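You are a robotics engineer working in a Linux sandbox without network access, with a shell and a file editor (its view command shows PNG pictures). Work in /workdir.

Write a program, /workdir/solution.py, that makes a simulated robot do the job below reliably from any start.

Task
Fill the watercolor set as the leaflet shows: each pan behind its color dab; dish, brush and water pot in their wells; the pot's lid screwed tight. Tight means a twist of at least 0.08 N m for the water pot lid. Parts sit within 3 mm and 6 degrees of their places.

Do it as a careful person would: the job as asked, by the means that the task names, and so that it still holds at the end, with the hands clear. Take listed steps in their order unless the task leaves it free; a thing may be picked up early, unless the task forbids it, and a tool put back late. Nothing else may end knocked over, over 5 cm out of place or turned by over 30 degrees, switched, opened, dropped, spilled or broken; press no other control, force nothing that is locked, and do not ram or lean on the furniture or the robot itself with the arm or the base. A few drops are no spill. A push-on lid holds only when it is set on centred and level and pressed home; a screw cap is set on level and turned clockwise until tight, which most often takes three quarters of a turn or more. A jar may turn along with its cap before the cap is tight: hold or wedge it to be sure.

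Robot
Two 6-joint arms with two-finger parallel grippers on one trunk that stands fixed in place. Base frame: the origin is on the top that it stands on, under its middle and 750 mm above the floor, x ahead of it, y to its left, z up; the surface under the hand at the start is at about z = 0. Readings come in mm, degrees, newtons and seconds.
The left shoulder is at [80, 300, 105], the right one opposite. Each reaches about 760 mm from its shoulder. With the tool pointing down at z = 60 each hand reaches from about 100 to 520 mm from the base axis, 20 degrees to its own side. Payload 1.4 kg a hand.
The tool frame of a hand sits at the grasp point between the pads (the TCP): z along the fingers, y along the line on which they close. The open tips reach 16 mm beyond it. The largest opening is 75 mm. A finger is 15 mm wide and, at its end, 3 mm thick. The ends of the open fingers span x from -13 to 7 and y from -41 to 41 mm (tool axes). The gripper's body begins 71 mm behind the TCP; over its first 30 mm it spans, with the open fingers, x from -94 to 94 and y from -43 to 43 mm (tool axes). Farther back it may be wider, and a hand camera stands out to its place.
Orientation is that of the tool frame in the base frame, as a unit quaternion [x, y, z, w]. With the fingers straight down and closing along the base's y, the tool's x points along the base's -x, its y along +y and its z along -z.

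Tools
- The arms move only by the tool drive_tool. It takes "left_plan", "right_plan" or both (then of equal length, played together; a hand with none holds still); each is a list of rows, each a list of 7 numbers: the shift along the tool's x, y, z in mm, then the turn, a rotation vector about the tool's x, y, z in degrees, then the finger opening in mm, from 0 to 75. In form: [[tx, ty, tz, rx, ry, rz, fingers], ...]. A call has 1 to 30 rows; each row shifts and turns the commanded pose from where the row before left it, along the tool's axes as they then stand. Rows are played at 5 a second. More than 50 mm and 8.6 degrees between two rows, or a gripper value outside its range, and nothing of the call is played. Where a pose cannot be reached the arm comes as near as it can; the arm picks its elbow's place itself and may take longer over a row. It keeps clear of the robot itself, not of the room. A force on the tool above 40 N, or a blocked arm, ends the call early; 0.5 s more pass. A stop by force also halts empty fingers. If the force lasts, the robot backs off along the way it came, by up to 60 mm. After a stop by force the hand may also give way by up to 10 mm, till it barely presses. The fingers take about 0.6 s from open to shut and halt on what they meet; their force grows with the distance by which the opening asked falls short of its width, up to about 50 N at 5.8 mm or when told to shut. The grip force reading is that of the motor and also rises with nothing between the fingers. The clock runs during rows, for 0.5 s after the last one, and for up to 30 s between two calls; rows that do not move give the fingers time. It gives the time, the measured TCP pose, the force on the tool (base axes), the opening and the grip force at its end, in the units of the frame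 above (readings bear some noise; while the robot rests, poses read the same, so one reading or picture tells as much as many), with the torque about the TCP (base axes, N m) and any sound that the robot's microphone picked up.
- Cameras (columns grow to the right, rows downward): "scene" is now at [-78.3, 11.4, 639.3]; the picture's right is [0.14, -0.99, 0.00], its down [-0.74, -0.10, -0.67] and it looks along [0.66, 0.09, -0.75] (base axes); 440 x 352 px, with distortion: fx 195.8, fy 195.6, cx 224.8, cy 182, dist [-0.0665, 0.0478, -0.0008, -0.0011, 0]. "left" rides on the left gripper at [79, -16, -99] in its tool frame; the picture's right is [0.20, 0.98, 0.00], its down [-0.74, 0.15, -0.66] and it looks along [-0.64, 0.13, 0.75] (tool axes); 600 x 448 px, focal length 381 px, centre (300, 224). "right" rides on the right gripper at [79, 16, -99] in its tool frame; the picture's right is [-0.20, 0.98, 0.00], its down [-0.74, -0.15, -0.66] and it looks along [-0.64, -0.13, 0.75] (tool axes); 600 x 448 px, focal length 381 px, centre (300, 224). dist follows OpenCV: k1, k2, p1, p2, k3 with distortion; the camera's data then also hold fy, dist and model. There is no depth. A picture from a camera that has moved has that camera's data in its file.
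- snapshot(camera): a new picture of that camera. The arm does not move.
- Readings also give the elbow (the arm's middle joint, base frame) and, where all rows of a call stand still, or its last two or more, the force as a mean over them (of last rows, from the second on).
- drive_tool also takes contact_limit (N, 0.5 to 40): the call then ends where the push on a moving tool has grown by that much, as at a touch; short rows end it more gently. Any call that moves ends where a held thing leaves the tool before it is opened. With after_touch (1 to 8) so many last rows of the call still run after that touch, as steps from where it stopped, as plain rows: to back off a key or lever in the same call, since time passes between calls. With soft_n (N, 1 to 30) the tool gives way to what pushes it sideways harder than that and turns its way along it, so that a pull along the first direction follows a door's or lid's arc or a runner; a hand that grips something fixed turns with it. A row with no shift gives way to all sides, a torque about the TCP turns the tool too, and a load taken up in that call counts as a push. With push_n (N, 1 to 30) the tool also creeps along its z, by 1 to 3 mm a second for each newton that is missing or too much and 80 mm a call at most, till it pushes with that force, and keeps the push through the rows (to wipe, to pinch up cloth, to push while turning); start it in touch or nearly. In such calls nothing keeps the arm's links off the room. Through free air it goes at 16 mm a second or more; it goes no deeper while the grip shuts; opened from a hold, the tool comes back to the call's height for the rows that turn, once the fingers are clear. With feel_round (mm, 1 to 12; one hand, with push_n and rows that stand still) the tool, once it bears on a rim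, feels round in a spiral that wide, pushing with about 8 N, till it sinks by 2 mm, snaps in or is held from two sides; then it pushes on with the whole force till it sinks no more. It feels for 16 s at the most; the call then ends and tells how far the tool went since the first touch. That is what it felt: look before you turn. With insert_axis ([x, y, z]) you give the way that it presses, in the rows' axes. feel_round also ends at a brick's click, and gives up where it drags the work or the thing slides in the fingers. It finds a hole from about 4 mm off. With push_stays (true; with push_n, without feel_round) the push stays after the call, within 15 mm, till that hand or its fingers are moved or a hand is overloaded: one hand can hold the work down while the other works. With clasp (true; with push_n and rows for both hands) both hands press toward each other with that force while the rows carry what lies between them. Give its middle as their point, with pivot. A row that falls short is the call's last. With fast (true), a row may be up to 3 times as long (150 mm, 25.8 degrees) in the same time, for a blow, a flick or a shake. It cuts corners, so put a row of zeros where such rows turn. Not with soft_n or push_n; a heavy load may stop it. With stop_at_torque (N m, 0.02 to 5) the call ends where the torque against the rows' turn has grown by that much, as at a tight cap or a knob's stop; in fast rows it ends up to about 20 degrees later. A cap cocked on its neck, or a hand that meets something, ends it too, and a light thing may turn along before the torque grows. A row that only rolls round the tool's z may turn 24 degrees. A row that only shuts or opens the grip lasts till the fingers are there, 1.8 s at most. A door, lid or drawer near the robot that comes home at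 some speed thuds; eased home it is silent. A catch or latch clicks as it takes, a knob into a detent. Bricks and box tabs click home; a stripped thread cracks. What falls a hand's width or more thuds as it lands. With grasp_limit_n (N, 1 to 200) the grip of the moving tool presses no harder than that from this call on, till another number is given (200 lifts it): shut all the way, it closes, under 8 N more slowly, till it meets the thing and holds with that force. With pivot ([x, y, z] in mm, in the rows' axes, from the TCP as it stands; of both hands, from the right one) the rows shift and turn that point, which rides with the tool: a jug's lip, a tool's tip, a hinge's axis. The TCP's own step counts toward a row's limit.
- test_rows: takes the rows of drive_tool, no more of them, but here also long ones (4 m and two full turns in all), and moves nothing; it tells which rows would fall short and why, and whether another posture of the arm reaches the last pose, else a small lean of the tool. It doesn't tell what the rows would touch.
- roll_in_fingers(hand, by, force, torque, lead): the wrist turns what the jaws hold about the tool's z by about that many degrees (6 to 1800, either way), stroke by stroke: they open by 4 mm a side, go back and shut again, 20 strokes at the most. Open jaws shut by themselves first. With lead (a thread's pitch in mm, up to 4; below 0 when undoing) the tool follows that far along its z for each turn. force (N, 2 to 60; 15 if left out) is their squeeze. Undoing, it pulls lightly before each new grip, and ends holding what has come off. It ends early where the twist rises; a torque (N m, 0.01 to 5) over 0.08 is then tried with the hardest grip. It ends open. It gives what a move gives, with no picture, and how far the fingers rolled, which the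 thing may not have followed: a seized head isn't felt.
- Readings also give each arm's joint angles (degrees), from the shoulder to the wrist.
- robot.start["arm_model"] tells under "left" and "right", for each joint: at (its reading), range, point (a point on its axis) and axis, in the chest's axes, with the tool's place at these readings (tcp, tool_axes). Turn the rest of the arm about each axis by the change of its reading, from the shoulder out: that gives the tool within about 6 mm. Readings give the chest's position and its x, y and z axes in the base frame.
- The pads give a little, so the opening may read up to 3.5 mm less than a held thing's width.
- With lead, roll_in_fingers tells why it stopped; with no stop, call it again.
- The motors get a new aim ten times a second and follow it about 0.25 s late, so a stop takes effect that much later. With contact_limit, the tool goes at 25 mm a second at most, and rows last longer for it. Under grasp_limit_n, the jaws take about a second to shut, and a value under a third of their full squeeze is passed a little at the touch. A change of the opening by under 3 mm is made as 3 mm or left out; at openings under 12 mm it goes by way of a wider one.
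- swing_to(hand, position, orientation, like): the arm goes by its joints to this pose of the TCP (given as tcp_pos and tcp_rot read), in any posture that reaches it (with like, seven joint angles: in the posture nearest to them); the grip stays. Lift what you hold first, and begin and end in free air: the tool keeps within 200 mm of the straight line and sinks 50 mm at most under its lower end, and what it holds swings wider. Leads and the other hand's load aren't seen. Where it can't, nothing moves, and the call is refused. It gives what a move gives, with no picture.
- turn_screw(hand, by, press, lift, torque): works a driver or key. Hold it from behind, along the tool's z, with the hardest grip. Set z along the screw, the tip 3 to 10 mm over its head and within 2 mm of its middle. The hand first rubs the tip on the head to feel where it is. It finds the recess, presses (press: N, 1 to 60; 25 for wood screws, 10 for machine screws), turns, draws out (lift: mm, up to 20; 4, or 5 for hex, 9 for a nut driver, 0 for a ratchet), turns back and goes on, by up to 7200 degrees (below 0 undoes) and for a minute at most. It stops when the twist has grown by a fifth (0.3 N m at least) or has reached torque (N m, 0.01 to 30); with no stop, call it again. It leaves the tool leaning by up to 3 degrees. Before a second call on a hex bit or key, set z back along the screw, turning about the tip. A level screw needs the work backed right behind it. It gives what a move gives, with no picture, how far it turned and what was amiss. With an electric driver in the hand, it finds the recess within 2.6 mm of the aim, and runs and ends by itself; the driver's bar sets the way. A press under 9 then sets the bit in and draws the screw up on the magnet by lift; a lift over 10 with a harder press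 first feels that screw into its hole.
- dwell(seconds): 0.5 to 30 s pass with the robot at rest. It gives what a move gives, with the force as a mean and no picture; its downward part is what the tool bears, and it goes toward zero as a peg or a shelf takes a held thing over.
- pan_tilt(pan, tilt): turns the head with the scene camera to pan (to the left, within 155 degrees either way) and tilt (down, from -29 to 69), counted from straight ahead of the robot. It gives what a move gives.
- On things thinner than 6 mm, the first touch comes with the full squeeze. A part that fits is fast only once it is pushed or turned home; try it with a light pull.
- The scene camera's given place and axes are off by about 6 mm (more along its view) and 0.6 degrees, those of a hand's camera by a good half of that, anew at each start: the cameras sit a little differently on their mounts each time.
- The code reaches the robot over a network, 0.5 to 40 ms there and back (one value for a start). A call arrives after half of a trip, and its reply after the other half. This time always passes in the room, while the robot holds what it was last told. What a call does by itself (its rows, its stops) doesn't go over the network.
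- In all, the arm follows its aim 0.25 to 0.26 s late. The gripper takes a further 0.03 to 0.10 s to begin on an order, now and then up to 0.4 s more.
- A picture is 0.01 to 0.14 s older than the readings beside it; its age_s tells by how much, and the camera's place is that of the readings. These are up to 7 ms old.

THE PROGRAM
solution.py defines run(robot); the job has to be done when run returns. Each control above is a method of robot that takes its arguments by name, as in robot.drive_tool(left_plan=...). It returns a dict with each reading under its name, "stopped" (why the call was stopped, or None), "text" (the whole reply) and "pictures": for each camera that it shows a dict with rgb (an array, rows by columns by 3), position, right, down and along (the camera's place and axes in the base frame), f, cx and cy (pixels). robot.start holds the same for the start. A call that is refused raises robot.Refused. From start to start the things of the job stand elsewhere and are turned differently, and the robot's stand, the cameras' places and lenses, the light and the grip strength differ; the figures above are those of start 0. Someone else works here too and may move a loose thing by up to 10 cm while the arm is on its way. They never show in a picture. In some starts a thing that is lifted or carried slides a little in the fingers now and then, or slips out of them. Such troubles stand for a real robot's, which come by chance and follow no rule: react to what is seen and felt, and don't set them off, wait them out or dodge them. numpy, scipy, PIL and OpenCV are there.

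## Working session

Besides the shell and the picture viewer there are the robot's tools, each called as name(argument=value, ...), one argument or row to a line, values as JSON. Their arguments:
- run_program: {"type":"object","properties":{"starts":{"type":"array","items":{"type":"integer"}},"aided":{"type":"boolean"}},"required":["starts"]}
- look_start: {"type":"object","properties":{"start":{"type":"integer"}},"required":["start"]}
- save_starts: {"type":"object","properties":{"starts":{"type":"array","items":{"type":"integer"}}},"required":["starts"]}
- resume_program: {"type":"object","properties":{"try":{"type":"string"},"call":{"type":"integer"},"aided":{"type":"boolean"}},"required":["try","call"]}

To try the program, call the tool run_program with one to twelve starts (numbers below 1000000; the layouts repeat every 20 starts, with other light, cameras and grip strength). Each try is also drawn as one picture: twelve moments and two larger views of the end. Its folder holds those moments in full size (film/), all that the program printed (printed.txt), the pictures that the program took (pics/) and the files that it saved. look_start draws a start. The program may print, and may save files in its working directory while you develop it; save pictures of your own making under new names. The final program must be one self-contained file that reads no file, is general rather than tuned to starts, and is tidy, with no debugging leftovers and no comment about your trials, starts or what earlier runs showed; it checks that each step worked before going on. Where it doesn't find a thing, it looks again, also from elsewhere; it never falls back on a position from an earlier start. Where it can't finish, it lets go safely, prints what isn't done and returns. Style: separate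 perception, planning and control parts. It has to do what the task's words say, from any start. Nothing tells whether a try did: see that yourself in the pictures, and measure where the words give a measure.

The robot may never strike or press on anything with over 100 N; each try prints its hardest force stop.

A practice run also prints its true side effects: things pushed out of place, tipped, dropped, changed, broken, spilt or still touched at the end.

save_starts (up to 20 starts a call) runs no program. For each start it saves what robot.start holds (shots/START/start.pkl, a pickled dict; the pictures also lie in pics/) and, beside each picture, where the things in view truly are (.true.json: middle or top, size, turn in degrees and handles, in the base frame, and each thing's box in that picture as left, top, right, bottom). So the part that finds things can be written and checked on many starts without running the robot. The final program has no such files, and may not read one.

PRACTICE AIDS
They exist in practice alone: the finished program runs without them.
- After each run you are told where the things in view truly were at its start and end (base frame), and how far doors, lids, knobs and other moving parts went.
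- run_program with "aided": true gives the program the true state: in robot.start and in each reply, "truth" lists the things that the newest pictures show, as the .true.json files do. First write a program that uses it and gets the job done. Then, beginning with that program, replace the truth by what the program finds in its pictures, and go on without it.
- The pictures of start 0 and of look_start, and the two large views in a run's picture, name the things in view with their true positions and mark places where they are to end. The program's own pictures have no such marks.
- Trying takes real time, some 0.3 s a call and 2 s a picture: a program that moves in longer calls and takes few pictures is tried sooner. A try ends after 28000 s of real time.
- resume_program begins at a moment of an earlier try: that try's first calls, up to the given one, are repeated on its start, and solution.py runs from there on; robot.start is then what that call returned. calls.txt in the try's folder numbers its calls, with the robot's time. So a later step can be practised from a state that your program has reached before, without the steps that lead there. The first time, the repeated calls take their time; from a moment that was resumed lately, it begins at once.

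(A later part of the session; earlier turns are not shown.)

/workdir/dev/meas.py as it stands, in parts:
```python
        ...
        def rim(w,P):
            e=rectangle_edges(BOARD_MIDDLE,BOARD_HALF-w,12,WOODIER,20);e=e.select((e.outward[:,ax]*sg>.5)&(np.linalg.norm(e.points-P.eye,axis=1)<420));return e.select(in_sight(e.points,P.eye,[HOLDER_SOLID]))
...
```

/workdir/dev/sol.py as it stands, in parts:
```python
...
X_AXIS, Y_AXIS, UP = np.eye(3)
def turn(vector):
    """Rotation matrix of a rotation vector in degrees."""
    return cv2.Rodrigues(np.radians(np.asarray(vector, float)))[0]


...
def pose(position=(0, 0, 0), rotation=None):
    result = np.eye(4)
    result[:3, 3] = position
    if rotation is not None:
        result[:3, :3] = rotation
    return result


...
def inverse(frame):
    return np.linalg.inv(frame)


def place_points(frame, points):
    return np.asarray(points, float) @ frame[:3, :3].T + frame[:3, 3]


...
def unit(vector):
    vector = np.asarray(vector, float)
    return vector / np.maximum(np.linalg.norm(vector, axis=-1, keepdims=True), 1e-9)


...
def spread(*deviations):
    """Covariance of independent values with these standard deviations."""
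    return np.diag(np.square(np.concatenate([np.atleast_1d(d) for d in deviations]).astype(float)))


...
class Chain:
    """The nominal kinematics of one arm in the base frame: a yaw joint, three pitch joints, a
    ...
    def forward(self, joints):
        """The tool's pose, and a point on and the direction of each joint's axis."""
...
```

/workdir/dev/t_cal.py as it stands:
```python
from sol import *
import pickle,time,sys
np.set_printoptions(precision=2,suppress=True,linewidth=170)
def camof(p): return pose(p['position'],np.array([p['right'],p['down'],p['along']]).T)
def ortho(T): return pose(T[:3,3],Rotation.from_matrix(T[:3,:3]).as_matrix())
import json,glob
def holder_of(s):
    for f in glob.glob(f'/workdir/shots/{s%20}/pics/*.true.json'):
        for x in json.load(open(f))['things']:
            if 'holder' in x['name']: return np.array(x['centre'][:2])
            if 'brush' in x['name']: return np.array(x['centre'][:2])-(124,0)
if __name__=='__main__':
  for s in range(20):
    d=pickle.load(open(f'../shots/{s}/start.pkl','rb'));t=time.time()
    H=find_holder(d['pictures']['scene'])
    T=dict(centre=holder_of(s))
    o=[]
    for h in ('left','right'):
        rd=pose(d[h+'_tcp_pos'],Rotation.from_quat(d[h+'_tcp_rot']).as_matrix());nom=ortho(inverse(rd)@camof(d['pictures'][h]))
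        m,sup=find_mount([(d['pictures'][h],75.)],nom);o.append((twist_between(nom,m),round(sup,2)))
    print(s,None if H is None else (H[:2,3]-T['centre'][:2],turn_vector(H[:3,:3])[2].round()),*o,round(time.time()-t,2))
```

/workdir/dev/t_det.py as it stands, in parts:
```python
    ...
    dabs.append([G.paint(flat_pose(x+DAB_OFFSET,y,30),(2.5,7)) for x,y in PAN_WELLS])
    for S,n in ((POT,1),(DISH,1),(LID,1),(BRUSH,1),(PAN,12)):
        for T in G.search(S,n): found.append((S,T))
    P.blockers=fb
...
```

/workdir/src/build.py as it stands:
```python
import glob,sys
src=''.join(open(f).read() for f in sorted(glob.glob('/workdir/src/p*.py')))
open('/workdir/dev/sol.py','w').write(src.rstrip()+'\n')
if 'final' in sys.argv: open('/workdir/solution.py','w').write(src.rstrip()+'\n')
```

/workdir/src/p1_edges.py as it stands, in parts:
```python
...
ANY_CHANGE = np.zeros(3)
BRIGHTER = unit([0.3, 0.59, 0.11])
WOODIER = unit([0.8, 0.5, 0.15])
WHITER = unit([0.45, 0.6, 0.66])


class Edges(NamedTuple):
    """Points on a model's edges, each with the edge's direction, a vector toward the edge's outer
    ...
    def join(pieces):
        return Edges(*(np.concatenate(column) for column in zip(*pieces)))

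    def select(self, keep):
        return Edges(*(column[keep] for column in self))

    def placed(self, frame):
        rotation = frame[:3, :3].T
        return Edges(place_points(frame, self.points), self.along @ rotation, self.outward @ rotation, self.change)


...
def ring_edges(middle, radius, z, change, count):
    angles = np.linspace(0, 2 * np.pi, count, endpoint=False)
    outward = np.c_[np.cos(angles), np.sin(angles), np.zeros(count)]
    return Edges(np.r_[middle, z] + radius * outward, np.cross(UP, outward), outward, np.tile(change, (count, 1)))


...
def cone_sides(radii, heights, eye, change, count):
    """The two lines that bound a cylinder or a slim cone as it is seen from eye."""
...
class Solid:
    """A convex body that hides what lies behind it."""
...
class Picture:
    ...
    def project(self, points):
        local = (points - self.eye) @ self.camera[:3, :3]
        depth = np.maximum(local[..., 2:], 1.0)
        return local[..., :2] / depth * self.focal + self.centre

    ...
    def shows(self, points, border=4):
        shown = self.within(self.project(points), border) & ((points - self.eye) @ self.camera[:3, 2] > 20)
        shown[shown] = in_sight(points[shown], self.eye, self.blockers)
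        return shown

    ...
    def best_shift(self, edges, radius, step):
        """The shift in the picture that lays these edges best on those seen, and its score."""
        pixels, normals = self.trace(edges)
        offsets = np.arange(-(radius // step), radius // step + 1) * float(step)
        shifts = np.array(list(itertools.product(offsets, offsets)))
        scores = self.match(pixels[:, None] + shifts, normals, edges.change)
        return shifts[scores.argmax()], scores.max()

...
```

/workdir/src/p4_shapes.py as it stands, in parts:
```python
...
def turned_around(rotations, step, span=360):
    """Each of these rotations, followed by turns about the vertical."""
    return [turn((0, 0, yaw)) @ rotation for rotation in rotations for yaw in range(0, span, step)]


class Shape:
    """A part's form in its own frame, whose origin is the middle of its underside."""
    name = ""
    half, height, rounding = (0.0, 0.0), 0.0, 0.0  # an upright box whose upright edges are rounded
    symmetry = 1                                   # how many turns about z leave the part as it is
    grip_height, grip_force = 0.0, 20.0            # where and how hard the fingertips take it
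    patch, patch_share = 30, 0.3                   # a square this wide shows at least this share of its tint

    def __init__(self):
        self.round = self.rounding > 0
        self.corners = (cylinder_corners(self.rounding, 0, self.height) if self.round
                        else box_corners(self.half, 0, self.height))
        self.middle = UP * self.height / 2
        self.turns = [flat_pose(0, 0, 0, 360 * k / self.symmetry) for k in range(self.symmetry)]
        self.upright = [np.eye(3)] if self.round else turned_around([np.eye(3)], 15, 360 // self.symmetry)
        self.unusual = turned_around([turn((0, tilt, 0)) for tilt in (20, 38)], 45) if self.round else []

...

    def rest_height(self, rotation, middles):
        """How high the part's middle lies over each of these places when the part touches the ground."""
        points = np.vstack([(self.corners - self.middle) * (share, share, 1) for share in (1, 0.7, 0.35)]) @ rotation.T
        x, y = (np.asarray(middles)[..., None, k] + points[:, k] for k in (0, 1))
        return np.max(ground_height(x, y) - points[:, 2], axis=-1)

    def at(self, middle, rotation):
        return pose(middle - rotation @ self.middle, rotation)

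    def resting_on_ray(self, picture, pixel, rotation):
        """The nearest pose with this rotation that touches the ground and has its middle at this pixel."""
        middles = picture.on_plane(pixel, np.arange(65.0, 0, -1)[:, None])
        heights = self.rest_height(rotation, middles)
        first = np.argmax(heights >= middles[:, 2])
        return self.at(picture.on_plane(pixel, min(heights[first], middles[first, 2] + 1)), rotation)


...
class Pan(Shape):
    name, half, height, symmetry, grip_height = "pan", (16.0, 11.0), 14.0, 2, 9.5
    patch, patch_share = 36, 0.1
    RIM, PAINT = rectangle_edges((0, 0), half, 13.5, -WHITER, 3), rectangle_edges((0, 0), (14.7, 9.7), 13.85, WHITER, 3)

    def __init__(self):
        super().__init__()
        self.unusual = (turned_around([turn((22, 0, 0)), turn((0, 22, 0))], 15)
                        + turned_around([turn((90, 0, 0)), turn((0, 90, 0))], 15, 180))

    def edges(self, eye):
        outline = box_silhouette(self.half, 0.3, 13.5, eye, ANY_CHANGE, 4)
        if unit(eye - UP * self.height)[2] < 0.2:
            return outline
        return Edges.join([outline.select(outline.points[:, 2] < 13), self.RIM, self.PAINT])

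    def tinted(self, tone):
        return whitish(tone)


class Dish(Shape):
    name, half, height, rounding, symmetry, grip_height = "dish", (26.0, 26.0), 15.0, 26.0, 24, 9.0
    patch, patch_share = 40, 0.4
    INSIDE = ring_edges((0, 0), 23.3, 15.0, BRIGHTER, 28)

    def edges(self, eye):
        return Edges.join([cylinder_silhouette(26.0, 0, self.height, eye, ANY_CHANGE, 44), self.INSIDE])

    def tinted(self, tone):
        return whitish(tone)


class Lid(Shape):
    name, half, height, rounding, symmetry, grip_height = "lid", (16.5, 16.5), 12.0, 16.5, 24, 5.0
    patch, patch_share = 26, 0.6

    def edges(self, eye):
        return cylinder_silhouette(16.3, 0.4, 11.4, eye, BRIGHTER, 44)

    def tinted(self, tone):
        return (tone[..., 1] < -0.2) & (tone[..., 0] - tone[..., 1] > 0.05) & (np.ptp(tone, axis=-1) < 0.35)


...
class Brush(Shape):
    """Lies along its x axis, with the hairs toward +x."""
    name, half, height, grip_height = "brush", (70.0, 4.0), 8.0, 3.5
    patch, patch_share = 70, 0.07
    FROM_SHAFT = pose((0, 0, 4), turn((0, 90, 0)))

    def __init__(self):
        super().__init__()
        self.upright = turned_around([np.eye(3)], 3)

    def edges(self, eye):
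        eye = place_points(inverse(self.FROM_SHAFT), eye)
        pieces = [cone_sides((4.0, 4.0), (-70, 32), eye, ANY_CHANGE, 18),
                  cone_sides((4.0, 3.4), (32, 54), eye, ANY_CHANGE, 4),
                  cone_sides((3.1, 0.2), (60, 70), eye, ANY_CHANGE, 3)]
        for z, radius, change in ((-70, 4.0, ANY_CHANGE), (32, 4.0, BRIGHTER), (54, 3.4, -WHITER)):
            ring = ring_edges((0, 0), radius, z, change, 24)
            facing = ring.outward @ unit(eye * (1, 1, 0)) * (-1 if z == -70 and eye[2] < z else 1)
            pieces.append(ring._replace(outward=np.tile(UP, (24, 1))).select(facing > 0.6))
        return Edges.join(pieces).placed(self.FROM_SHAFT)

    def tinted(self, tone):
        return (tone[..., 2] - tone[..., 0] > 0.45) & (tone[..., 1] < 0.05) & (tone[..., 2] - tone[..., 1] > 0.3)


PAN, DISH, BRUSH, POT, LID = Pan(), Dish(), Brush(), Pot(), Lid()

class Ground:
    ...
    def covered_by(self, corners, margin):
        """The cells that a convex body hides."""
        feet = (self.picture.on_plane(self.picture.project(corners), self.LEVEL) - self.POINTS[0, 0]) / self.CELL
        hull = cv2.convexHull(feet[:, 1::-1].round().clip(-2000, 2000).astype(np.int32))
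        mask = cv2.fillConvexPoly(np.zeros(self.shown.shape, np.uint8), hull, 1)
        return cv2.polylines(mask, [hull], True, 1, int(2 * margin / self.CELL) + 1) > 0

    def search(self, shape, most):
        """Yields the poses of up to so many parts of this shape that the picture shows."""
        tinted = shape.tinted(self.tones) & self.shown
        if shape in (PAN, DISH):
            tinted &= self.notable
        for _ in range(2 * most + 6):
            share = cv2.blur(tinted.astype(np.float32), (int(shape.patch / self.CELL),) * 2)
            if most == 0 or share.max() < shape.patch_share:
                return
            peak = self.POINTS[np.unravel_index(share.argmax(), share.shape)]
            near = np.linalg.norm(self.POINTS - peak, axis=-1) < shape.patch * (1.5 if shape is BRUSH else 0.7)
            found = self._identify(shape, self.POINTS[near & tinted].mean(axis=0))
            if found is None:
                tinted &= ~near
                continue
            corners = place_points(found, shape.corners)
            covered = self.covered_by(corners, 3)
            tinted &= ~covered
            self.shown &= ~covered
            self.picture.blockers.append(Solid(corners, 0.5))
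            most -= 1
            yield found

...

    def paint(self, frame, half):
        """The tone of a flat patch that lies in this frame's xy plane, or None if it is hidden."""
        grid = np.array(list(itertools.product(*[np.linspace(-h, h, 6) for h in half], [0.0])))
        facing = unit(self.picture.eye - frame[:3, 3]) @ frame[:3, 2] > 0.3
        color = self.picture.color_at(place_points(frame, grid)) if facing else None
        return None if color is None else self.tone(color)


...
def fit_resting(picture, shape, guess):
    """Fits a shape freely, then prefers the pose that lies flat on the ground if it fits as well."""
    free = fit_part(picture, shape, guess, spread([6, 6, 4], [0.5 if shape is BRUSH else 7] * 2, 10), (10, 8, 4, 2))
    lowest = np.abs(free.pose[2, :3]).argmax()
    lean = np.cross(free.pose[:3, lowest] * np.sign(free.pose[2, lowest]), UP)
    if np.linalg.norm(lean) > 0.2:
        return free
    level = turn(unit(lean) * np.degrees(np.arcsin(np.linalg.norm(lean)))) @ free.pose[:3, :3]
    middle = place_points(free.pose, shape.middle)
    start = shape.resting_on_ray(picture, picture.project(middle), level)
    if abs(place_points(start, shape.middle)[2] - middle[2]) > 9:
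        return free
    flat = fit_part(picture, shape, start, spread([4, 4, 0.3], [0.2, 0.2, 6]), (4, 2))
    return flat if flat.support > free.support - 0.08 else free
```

```bash
cd /workdir; python3 - <<'E'
s=open('/workdir/src/p1_edges.py').read()
s=s.replace("WHITER = unit([0.45, 0.6, 0.66])\n","WHITER = unit([0.45, 0.6, 0.66])\nYELLOWER = unit([0.5, 0.55, -0.65])\n")
open('/workdir/src/p1_edges.py','w').write(s)
s=open('/workdir/src/p4_shapes.py').read()
s=s.replace('''    patch, patch_share = 30, 0.3                   # a square this wide shows at least this share of its tint
''','''    patch, tint_share = 40, 0.4                    # a patch this wide shows at least this share of its tint
''')
s=s.replace("patch, patch_share = 36, 0.1","patch, tint_share = 36, 0.1").replace("    patch, patch_share = 40, 0.4\n","").replace("patch, patch_share = 26, 0.6","patch, tint_share = 26, 0.5").replace("patch, patch_share = 70, 0.07","tint_share = 0.13")
s=s.replace('''    def rest_height(''','''    def guesses(self, cells):
        """Lists of (place, rotation) to try for a patch of tinted cells: the usual poses first."""
        return [[(cells.mean(axis=0), rotation) for rotation in group] for group in (self.upright, self.unusual)]

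    def rest_height(''')
s=s.replace('''    def __init__(self):
        super().__init__()
        self.upright = turned_around([np.eye(3)], 3)

''','''    def guesses(self, cells):
        along = np.r_[cv2.fitLine(cells[:, :2].astype(np.float32), cv2.DIST_HUBER, 0, 0.1, 0.01)[:2, 0], 0]
        yaw = np.degrees(np.arctan2(along[1], along[0]))
        rotations = [turn((0, 0, yaw + extra)) for extra in (-3, 0, 3, 177, 180, 183)]
        return [[(cells.mean(axis=0) + rotation[:, 0] * offset, rotation)
                 for rotation in rotations for offset in (-20, 0, 20, 40, 60)]]

''')
i=s.index("        pieces = [cone_sides((4.0, 4.0)");j=s.index("        return Edges.join(pieces).placed(self.FROM_SHAFT)")
s=s[:i]+'''        pieces = [cone_sides((3.8, 3.8), (-70, 30), eye, YELLOWER, 24),
                  cone_sides((3.9, 3.4), (30, 52), eye, ANY_CHANGE, 4),
                  cone_sides((3.1, 0.5), (58, 70), eye, ANY_CHANGE, 3)]
        for z, radius, change in ((-69.7, 3.8, -YELLOWER), (30, 4.0, BRIGHTER), (52.1, 3.4, -WHITER)):
            ring = ring_edges((0, 0), radius, z, change, 16)
            facing = ring.outward @ unit(eye * (1, 1, 0)) * (-1 if eye[2] < z < 0 else 1)
            pieces.append(ring._replace(outward=np.tile(UP, (16, 1))).select(facing > 0.6))
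'''+s[j:]
i=s.index("    def search(self");j=s.index("    def paint(")
s=s[:i]+'''    def hide(self, corners):
        """Takes a known body out of the search, along with what lies behind it."""
        self.shown &= ~self.covered_by(corners, 2)
        self.picture.blockers.append(Solid(corners, 0.5))

    def search(self, shape):
        """Yields the poses of the parts of this shape that the picture shows."""
        tinted = shape.tinted(self.tones) & (self.notable | (shape not in (PAN, DISH)))
        for _ in range(24 if shape is PAN else 6):
            tinted &= self.shown
            share = cv2.blur(tinted.astype(np.float32), (int(shape.patch / self.CELL),) * 2)
            if share.max() < shape.tint_share:
                return
            peak = self.POINTS[np.unravel_index(share.argmax(), share.shape)]
            near = np.linalg.norm(self.POINTS - peak, axis=-1) < 0.75 * shape.patch
            found = self._identify(shape, self.POINTS[near & tinted])
            if found is None:
                tinted &= ~near
            else:
                yield found
                self.hide(place_points(found, shape.corners))

    def _identify(self, shape, cells):
        picture = self.picture
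        radius = 0.35 * shape.patch * picture.focal / np.linalg.norm(cells[0] - picture.eye)
        for group in shape.guesses(cells):
            ranked = []
            for place, rotation in group:
                guess = shape.resting_on_ray(picture, picture.project(place), rotation)
                edges = shape.edges(place_points(inverse(guess), picture.eye)).placed(guess)
                shift, score = picture.best_shift(edges, radius, 2.5)
                ranked.append((score / np.sqrt(len(edges.points)), picture.project(place) + shift, rotation))
            ranked.sort(key=lambda guess: -guess[0])
            fits = [fit_resting(picture, shape, shape.resting_on_ray(picture, *guess[1:])) for guess in ranked[:4]]
            fits = [fit for fit in fits if self.bears_out(shape, fit)]
            if fits:
                return max(fits, key=lambda fit: (fit.support - 0.5) * fit.count).pose
        return None

    def bears_out(self, shape, fit, least_share=0.7):
        """Whether a fit is well supported, shows enough of the part and has the part's tint."""
        eye = place_points(inverse(fit.pose), self.picture.eye)
        care = 0.0 if fit.pose[2, 2] > 0.99 else 0.1
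        if (fit.support < 0.7 + care or fit.weakest < 0.45 + care
                or fit.count < (least_share + care) * len(shape.edges(eye).points)):
            return False
        if shape is PAN and np.abs(fit.pose[2, :3]).max() < 0.99 and unit(eye)[2] < 0.4:
            return False
        covered = self.covered_by(place_points(fit.pose, shape.corners), 0) & self.shown
        return shape.tinted(self.tones[covered]).sum() > shape.tint_share * covered.sum()

'''+s[j:]
s=s.replace("spread([6, 6, 4], [0.5 if shape is BRUSH else 7] * 2, 10)","spread([6, 6, 4], [7, 7, 10])")
s=s.replace('''    lowest = np.abs(free.pose[2, :3]).argmax()
''','''    if shape is BRUSH:
        free = free._replace(pose=BRUSH.unrolled(free.pose))
    lowest = np.abs(free.pose[2, :3]).argmax()
''')
s=s.replace('''        return Edges.join(pieces).placed(self.FROM_SHAFT)
''','''        return Edges.join(pieces).placed(self.FROM_SHAFT)

    def unrolled(self, frame):
        """The same pose of the shaft, with the frame's y axis level."""
        aside = unit(np.cross(UP, frame[:3, 0]))
        return self.at(place_points(frame, self.middle), np.c_[frame[:3, 0], aside, np.cross(frame[:3, 0], aside)])
''')
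open('/workdir/src/p4_shapes.py','w').write(s)
s=open('/workdir/dev/t_det.py').read()
s=s.replace("G.search(S,n)","G.search(S)").replace("(BRUSH,1),(PAN,12)","(BRUSH,1),(PAN,12)")
open('/workdir/dev/t_det.py','w').write(s)
E
python3 src/build.py; cd dev; python3 t_det.py
```

```text
48.72494673728943
pan 74 [ 0.48 -0.43 -0.07  0.11] [0.28 0.65 0.09 0.06]
brush 33 [ 0.82  0.03 -0.01  0.03] [1.72 6.64 1.24 1.81]
water pot 2 [ 1.33 -1.75 -0.97  0.21] [0.75 0.47 0.04 0.1 ]
lid 1 [0.16 0.61 0.4  0.25] [0. 0. 0. 0.]
9
0 0 l 2 missed pan 261
1 0 l 24 brush off [5.0, -1.0, -3.0] 5 259
2 13 l 2 missed pan 240
3 13 l 16 missed pan 286
4 13 l 24 brush off [-8.0, 1.0, 6.0] 5 269
5 13 r 22 brush off [1.0, 39.0, 0.0] 7 282
6 13 r 30 brush off [-0.0, -0.0, 1.0] 6 289
7 15 l 4 missed pan 295
8 15 r 6 water pot off [2.0, -2.0, -1.0] 0 302
```

View /workdir/v/a.png

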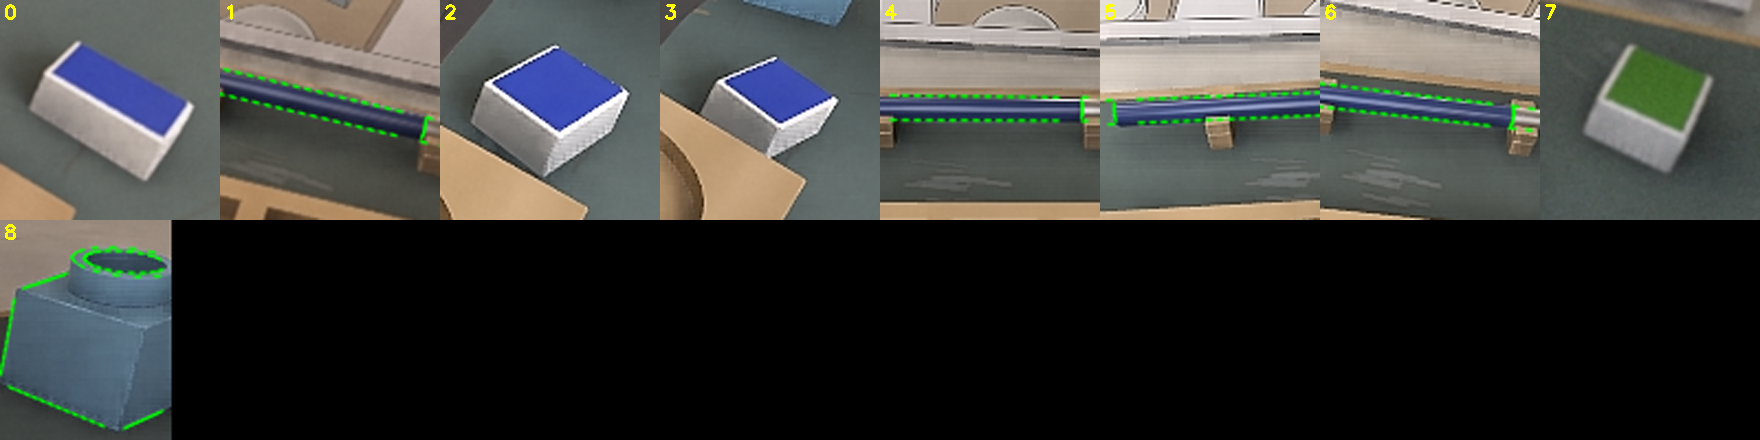

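```bash
cd /workdir; python3 - <<'E'
s=open('/workdir/src/p4_shapes.py').read()
s=s.replace('''        return Edges.join([outline.select(outline.points[:, 2] < 13), self.RIM, self.PAINT])
''','''        grazed = (eye[2] - self.height) / (eye @ eye) < 1 / 300  # the far rim is then too thin to be seen
        rims = [rim.select(rim.outward @ unit(eye) > (-0.35 if grazed else -1)) for rim in (self.RIM, self.PAINT)]
        return Edges.join([outline.select((outline.points[:, 2] < 13) | grazed), *rims])
''')
open('/workdir/src/p4_shapes.py','w').write(s)
E
python3 src/build.py; cd dev; python3 t_det.py; python3 - <<'E'
import pickle,numpy as np
np.set_printoptions(precision=2,suppress=True,linewidth=170)
cols,dabs=pickle.load(open('cols.pkl','rb'))
N='yellow orange red pink purple blue teal green tan brown grey black'.split()
D=[np.array([d[k] for d in dabs if d[k] is not None]) for k in range(12)]
def feat(t): m=t.mean(-1,keepdims=True);return np.concatenate([t-m,.6*m],-1)
M=np.array([np.median(d,0) for d in D])
P={k:[] for k in range(12)}
for k,i,c,t in cols:
    if t is None: continue
    d=np.linalg.norm(feat(M)-feat(t),axis=1);o=np.argsort(d);P[o[0]].append(np.r_[t,d[o[0]],d[o[1]]])
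for k in range(12):
    p=np.array(P[k]);print(N[k].ljust(7),M[k],D[k].std(0),len(p),(p.mean(0),p[:,3].max().round(2),p[:,4].min().round(2)) if len(p) else '')
dd=np.linalg.norm(feat(M)[:,None]-feat(M),axis=2)+np.eye(12)*9;print([(N[i],N[dd[i].argmin()],round(dd[i].min(),2)) for i in range(12)])
E
```

```text
48.169453859329224
pan 89 [ 0.47 -0.41  0.02  0.12] [0.37 2.23 1.18 0.71]
brush 33 [ 0.82  0.03 -0.01  0.03] [1.72 6.64 1.24 1.81]
water pot 2 [ 1.33 -1.75 -0.97  0.21] [0.75 0.47 0.04 0.1 ]
lid 1 [0.16 0.61 0.4  0.25] [0. 0. 0. 0.]
8
0 0 l 24 brush off [5.0, -1.0, -3.0] 5 259
1 13 l 2 missed pan 240
2 13 l 16 pan off [-2.0, 20.0, 11.0] 7 263
3 13 l 16 missed pan 286
4 13 l 24 brush off [-8.0, 1.0, 6.0] 5 269
5 13 r 22 brush off [1.0, 39.0, 0.0] 7 282
6 13 r 30 brush off [-0.0, -0.0, 1.0] 6 289
7 15 r 6 water pot off [2.0, -2.0, -1.0] 0 302
yellow  [ 0.95  0.78 -0.16] [0.05 0.05 0.15] 0 
orange  [ 0.92  0.32 -0.33] [0.05 0.07 0.16] 11 (array([ 0.92,  0.37, -0.07,  0.21,  0.32], dtype=float32), np.float32(0.28), np.float32(0.3))
red     [ 0.82 -0.35 -0.41] [0.06 0.13 0.15] 25 (array([ 0.81, -0.45, -0.52,  0.09,  0.51], dtype=float32), np.float32(0.14), np.float32(0.46))
pink    [0.93 0.34 0.6 ] [0.06 0.07 0.07] 2 (array([0.87, 0.4 , 0.63, 0.09, 0.33], dtype=float32), np.float32(0.12), np.float32(0.3))
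purple  [ 0.2  -0.31  0.48] [0.07 0.09 0.06] 1 (array([ 0.33, -0.01,  0.47,  0.23,  0.32], dtype=float32), np.float32(0.23), np.float32(0.32))
blue    [-0.39 -0.23  0.63] [0.1  0.07 0.06] 12 (array([-0.35, -0.19,  0.62,  0.05,  0.55], dtype=float32), np.float32(0.11), np.float32(0.51))
teal    [-0.25  0.51  0.56] [0.16 0.06 0.07] 0 
green   [ 0.08  0.43 -0.32] [0.09 0.06 0.15] 23 (array([-0.05,  0.3 , -0.52,  0.11,  0.6 ], dtype=float32), np.float32(0.17), np.float32(0.56))
tan     [0.9  0.68 0.4 ] [0.06 0.06 0.07] 15 (array([0.86, 0.61, 0.35, 0.06, 0.38], dtype=float32), np.float32(0.26), np.float32(0.34))
brown   [ 0.37 -0.18 -0.49] [0.06 0.09 0.17] 0 
grey    [0.5  0.47 0.59] [0.06 0.06 0.06] 0 
black   [-0.49 -0.62 -0.6 ] [0.14 0.15 0.16] 0 
[('yellow', 'orange', np.float64(0.35)), ('orange', 'yellow', np.float64(0.35)), ('red', 'brown', np.float64(0.45)), ('pink', 'tan', np.float64(0.39)), ('purple', 'grey', np.float64(0.54)), ('blue', 'purple', np.float64(0.58)), ('teal', 'blue', np.float64(0.61)), ('green', 'tan', np.float64(0.56)), ('tan', 'pink', np.float64(0.39)), ('brown', 'orange', np.float64(0.39)), ('grey', 'pink', np.float64(0.41)), ('black', 'brown', np.float64(0.59))]
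```

```bash
cd /workdir/dev
python3 - <<'E'
from t_cal import *
for s in (4,6,10,14,13,19):
  for f in glob.glob(f'/workdir/shots/{s}/pics/*.true.json'):
    for x in json.load(open(f))['things']:
        if 'leaflet' in x['name'] or 'napkin' in x['name']: print(s,holder_of(s),x)
d=pickle.load(open('../shots/0/start.pkl','rb'));ch=Chain(d['arm_model']['left'],np.array(d['chest position']))
T,p,a=ch.forward(ch.home);print(place_points(inverse(T),p),ch.limits,ch.wrist_in_tool)
E
```

```text
4 [285. 120.] {'name': 'watercolor set leaflet', 'centre': [566.0, 193.0, 133.0], 'size': [420.0, 193.0, 265.0], 'yaw': -93.0, 'tilt': 0, 'foot_top_z': [0.0, 265.0], 'box': [156, 93, 259, 176]}
4 [285. 120.] {'name': 'watercolor set leaflet', 'centre': [566.0, 193.0, 133.0], 'size': [420.0, 193.0, 265.0], 'yaw': -93.0, 'tilt': 0, 'foot_top_z': [0.0, 265.0]}
4 [285. 120.] {'name': 'watercolor set leaflet', 'centre': [566.0, 193.0, 133.0], 'size': [420.0, 193.0, 265.0], 'yaw': -93.0, 'tilt': 0, 'foot_top_z': [0.0, 265.0], 'box': [0, 98, 399, 448]}
6 [285. 120.] {'name': 'watercolor set leaflet', 'centre': [565.0, 134.0, 133.0], 'size': [420.0, 193.0, 265.0], 'yaw': -89.0, 'tilt': 0, 'foot_top_z': [0.0, 265.0], 'box': [189, 67, 308, 163]}
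6 [285. 120.] {'name': 'watercolor set leaflet', 'centre': [565.0, 134.0, 133.0], 'size': [420.0, 193.0, 265.0], 'yaw': -89.0, 'tilt': 0, 'foot_top_z': [0.0, 265.0], 'box': [560, 209, 600, 303]}
6 [285. 120.] {'name': 'watercolor set leaflet', 'centre': [565.0, 134.0, 133.0], 'size': [420.0, 193.0, 265.0], 'yaw': -89.0, 'tilt': 0, 'foot_top_z': [0.0, 265.0], 'box': [0, 118, 345, 448]}
10 [285. 120.] {'name': 'watercolor set leaflet', 'centre': [575.0, 159.0, 133.0], 'size': [420.0, 193.0, 265.0], 'yaw': -85.0, 'tilt': 0, 'foot_top_z': [0.0, 265.0], 'box': [154, 38, 282, 136]}
10 [285. 120.] {'name': 'watercolor set leaflet', 'centre': [575.0, 159.0, 133.0], 'size': [420.0, 193.0, 265.0], 'yaw': -85.0, 'tilt': 0, 'foot_top_z': [0.0, 265.0]}
10 [285. 120.] {'name': 'watercolor set leaflet', 'centre': [575.0, 159.0, 133.0], 'size': [420.0, 193.0, 265.0], 'yaw': -85.0, 'tilt': 0, 'foot_top_z': [0.0, 265.0], 'box': [0, 162, 374, 448]}
14 [285. 170.] {'name': 'watercolor set leaflet', 'centre': [561.0, 71.0, 133.0], 'size': [420.0, 193.0, 265.0], 'yaw': -92.0, 'tilt': 0, 'foot_top_z': [0.0, 265.0], 'box': [198, 32, 325, 138]}
14 [285. 170.] {'name': 'watercolor set leaflet', 'centre': [561.0, 71.0, 133.0], 'size': [420.0, 193.0, 265.0], 'yaw': -92.0, 'tilt': 0, 'foot_top_z': [0.0, 265.0], 'box': [515, 111, 600, 290]}
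14 [285. 170.] {'name': 'watercolor set leaflet', 'centre': [561.0, 71.0, 133.0], 'size': [420.0, 193.0, 265.0], 'yaw': -92.0, 'tilt': 0, 'foot_top_z': [0.0, 265.0], 'box': [0, 131, 264, 448]}
13 [285. -80.] {'name': 'napkin', 'centre': [562.0, 327.0, 18.0], 'corners': [[538.0, 253.0, 16.0], [649.0, 311.0, 4.0], [607.0, 406.0, 11.0], [454.0, 388.0, 6.0]], 'top_z': 50.0, 'own_corners': [[598.0, 361.0, 1.0], [642.0, 278.0, 1.0], [567.0, 400.0, 1.0], [527.0, 420.0, 1.0]], 'lies_open': 0.22, 'box': [87, 149, 126, 187]}
13 [285. -80.] {'name': 'napkin', 'centre': [562.0, 327.0, 18.0], 'corners': [[538.0, 253.0, 16.0], [649.0, 311.0, 4.0], [607.0, 406.0, 11.0], [454.0, 388.0, 6.0]], 'top_z': 50.0, 'own_corners': [[598.0, 361.0, 1.0], [642.0, 278.0, 1.0], [567.0, 400.0, 1.0], [527.0, 420.0, 1.0]], 'lies_open': 0.22}
13 [285. -80.] {'name': 'napkin', 'centre': [562.0, 327.0, 18.0], 'corners': [[538.0, 253.0, 16.0], [649.0, 311.0, 4.0], [607.0, 406.0, 11.0], [454.0, 388.0, 6.0]], 'top_z': 50.0, 'own_corners': [[598.0, 361.0, 1.0], [642.0, 278.0, 1.0], [567.0, 400.0, 1.0], [527.0, 420.0, 1.0]], 'lies_open': 0.22, 'box': [208, 173, 424, 355]}
19 [285. 170.] {'name': 'watercolor set leaflet', 'centre': [570.0, 159.0, 133.0], 'size': [420.0, 193.0, 265.0], 'yaw': -92.0, 'tilt': 0, 'foot_top_z': [0.0, 265.0], 'box': [190, 78, 314, 178]}
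19 [285. 170.] {'name': 'napkin', 'centre': [562.0, 577.0, 18.0], 'corners': [[538.0, 503.0, 16.0], [649.0, 561.0, 4.0], [607.0, 656.0, 11.0], [454.0, 638.0, 6.0]], 'top_z': 50.0, 'own_corners': [[598.0, 611.0, 1.0], [642.0, 528.0, 1.0], [567.0, 650.0, 1.0], [527.0, 670.0, 1.0]], 'lies_open': 0.22, 'box': [170, 120, 177, 132]}
19 [285. 170.] {'name': 'watercolor set leaflet', 'centre': [570.0, 159.0, 133.0], 'size': [420.0, 193.0, 265.0], 'yaw': -92.0, 'tilt': 0, 'foot_top_z': [0.0, 265.0]}
19 [285. 170.] {'name': 'napkin', 'centre': [562.0, 577.0, 18.0], 'corners': [[538.0, 503.0, 16.0], [649.0, 561.0, 4.0], [607.0, 656.0, 11.0], [454.0, 638.0, 6.0]], 'top_z': 50.0, 'own_corners': [[598.0, 611.0, 1.0], [642.0, 528.0, 1.0], [567.0, 650.0, 1.0], [527.0, 670.0, 1.0]], 'lies_open': 0.22}
19 [285. 170.] {'name': 'watercolor set leaflet', 'centre': [570.0, 159.0, 133.0], 'size': [420.0, 193.0, 265.0], 'yaw': -92.0, 'tilt': 0, 'foot_top_z': [0.0, 265.0], 'box': [0, 128, 383, 448]}
19 [285. 170.] {'name': 'napkin', 'centre': [562.0, 577.0, 18.0], 'corners': [[538.0, 503.0, 16.0], [649.0, 561.0, 4.0], [607.0, 656.0, 11.0], [454.0, 638.0, 6.0]], 'top_z': 50.0, 'own_corners': [[598.0, 611.0, 1.0], [642.0, 528.0, 1.0], [567.0, 650.0, 1.0], [527.0, 670.0, 1.0]], 'lies_open': 0.22, 'box': [502, 268, 600, 408]}
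[[ 338.29    2.96   66.82]
 [ 318.29    2.7    25.92]
 [ 206.82    1.2  -213.38]
 [ -43.98   -0.24 -240.3 ]
 [ -83.48   -0.23 -166.31]
 [ -43.99    0.02 -131.01]] [[-148.  173.]
 [ -88.  118.]
 [   2.  175.]
 [ -88.   88.]
 [   2.  178.]
 [-118.  118.]] [ -43.99    0.02 -166.31]
```

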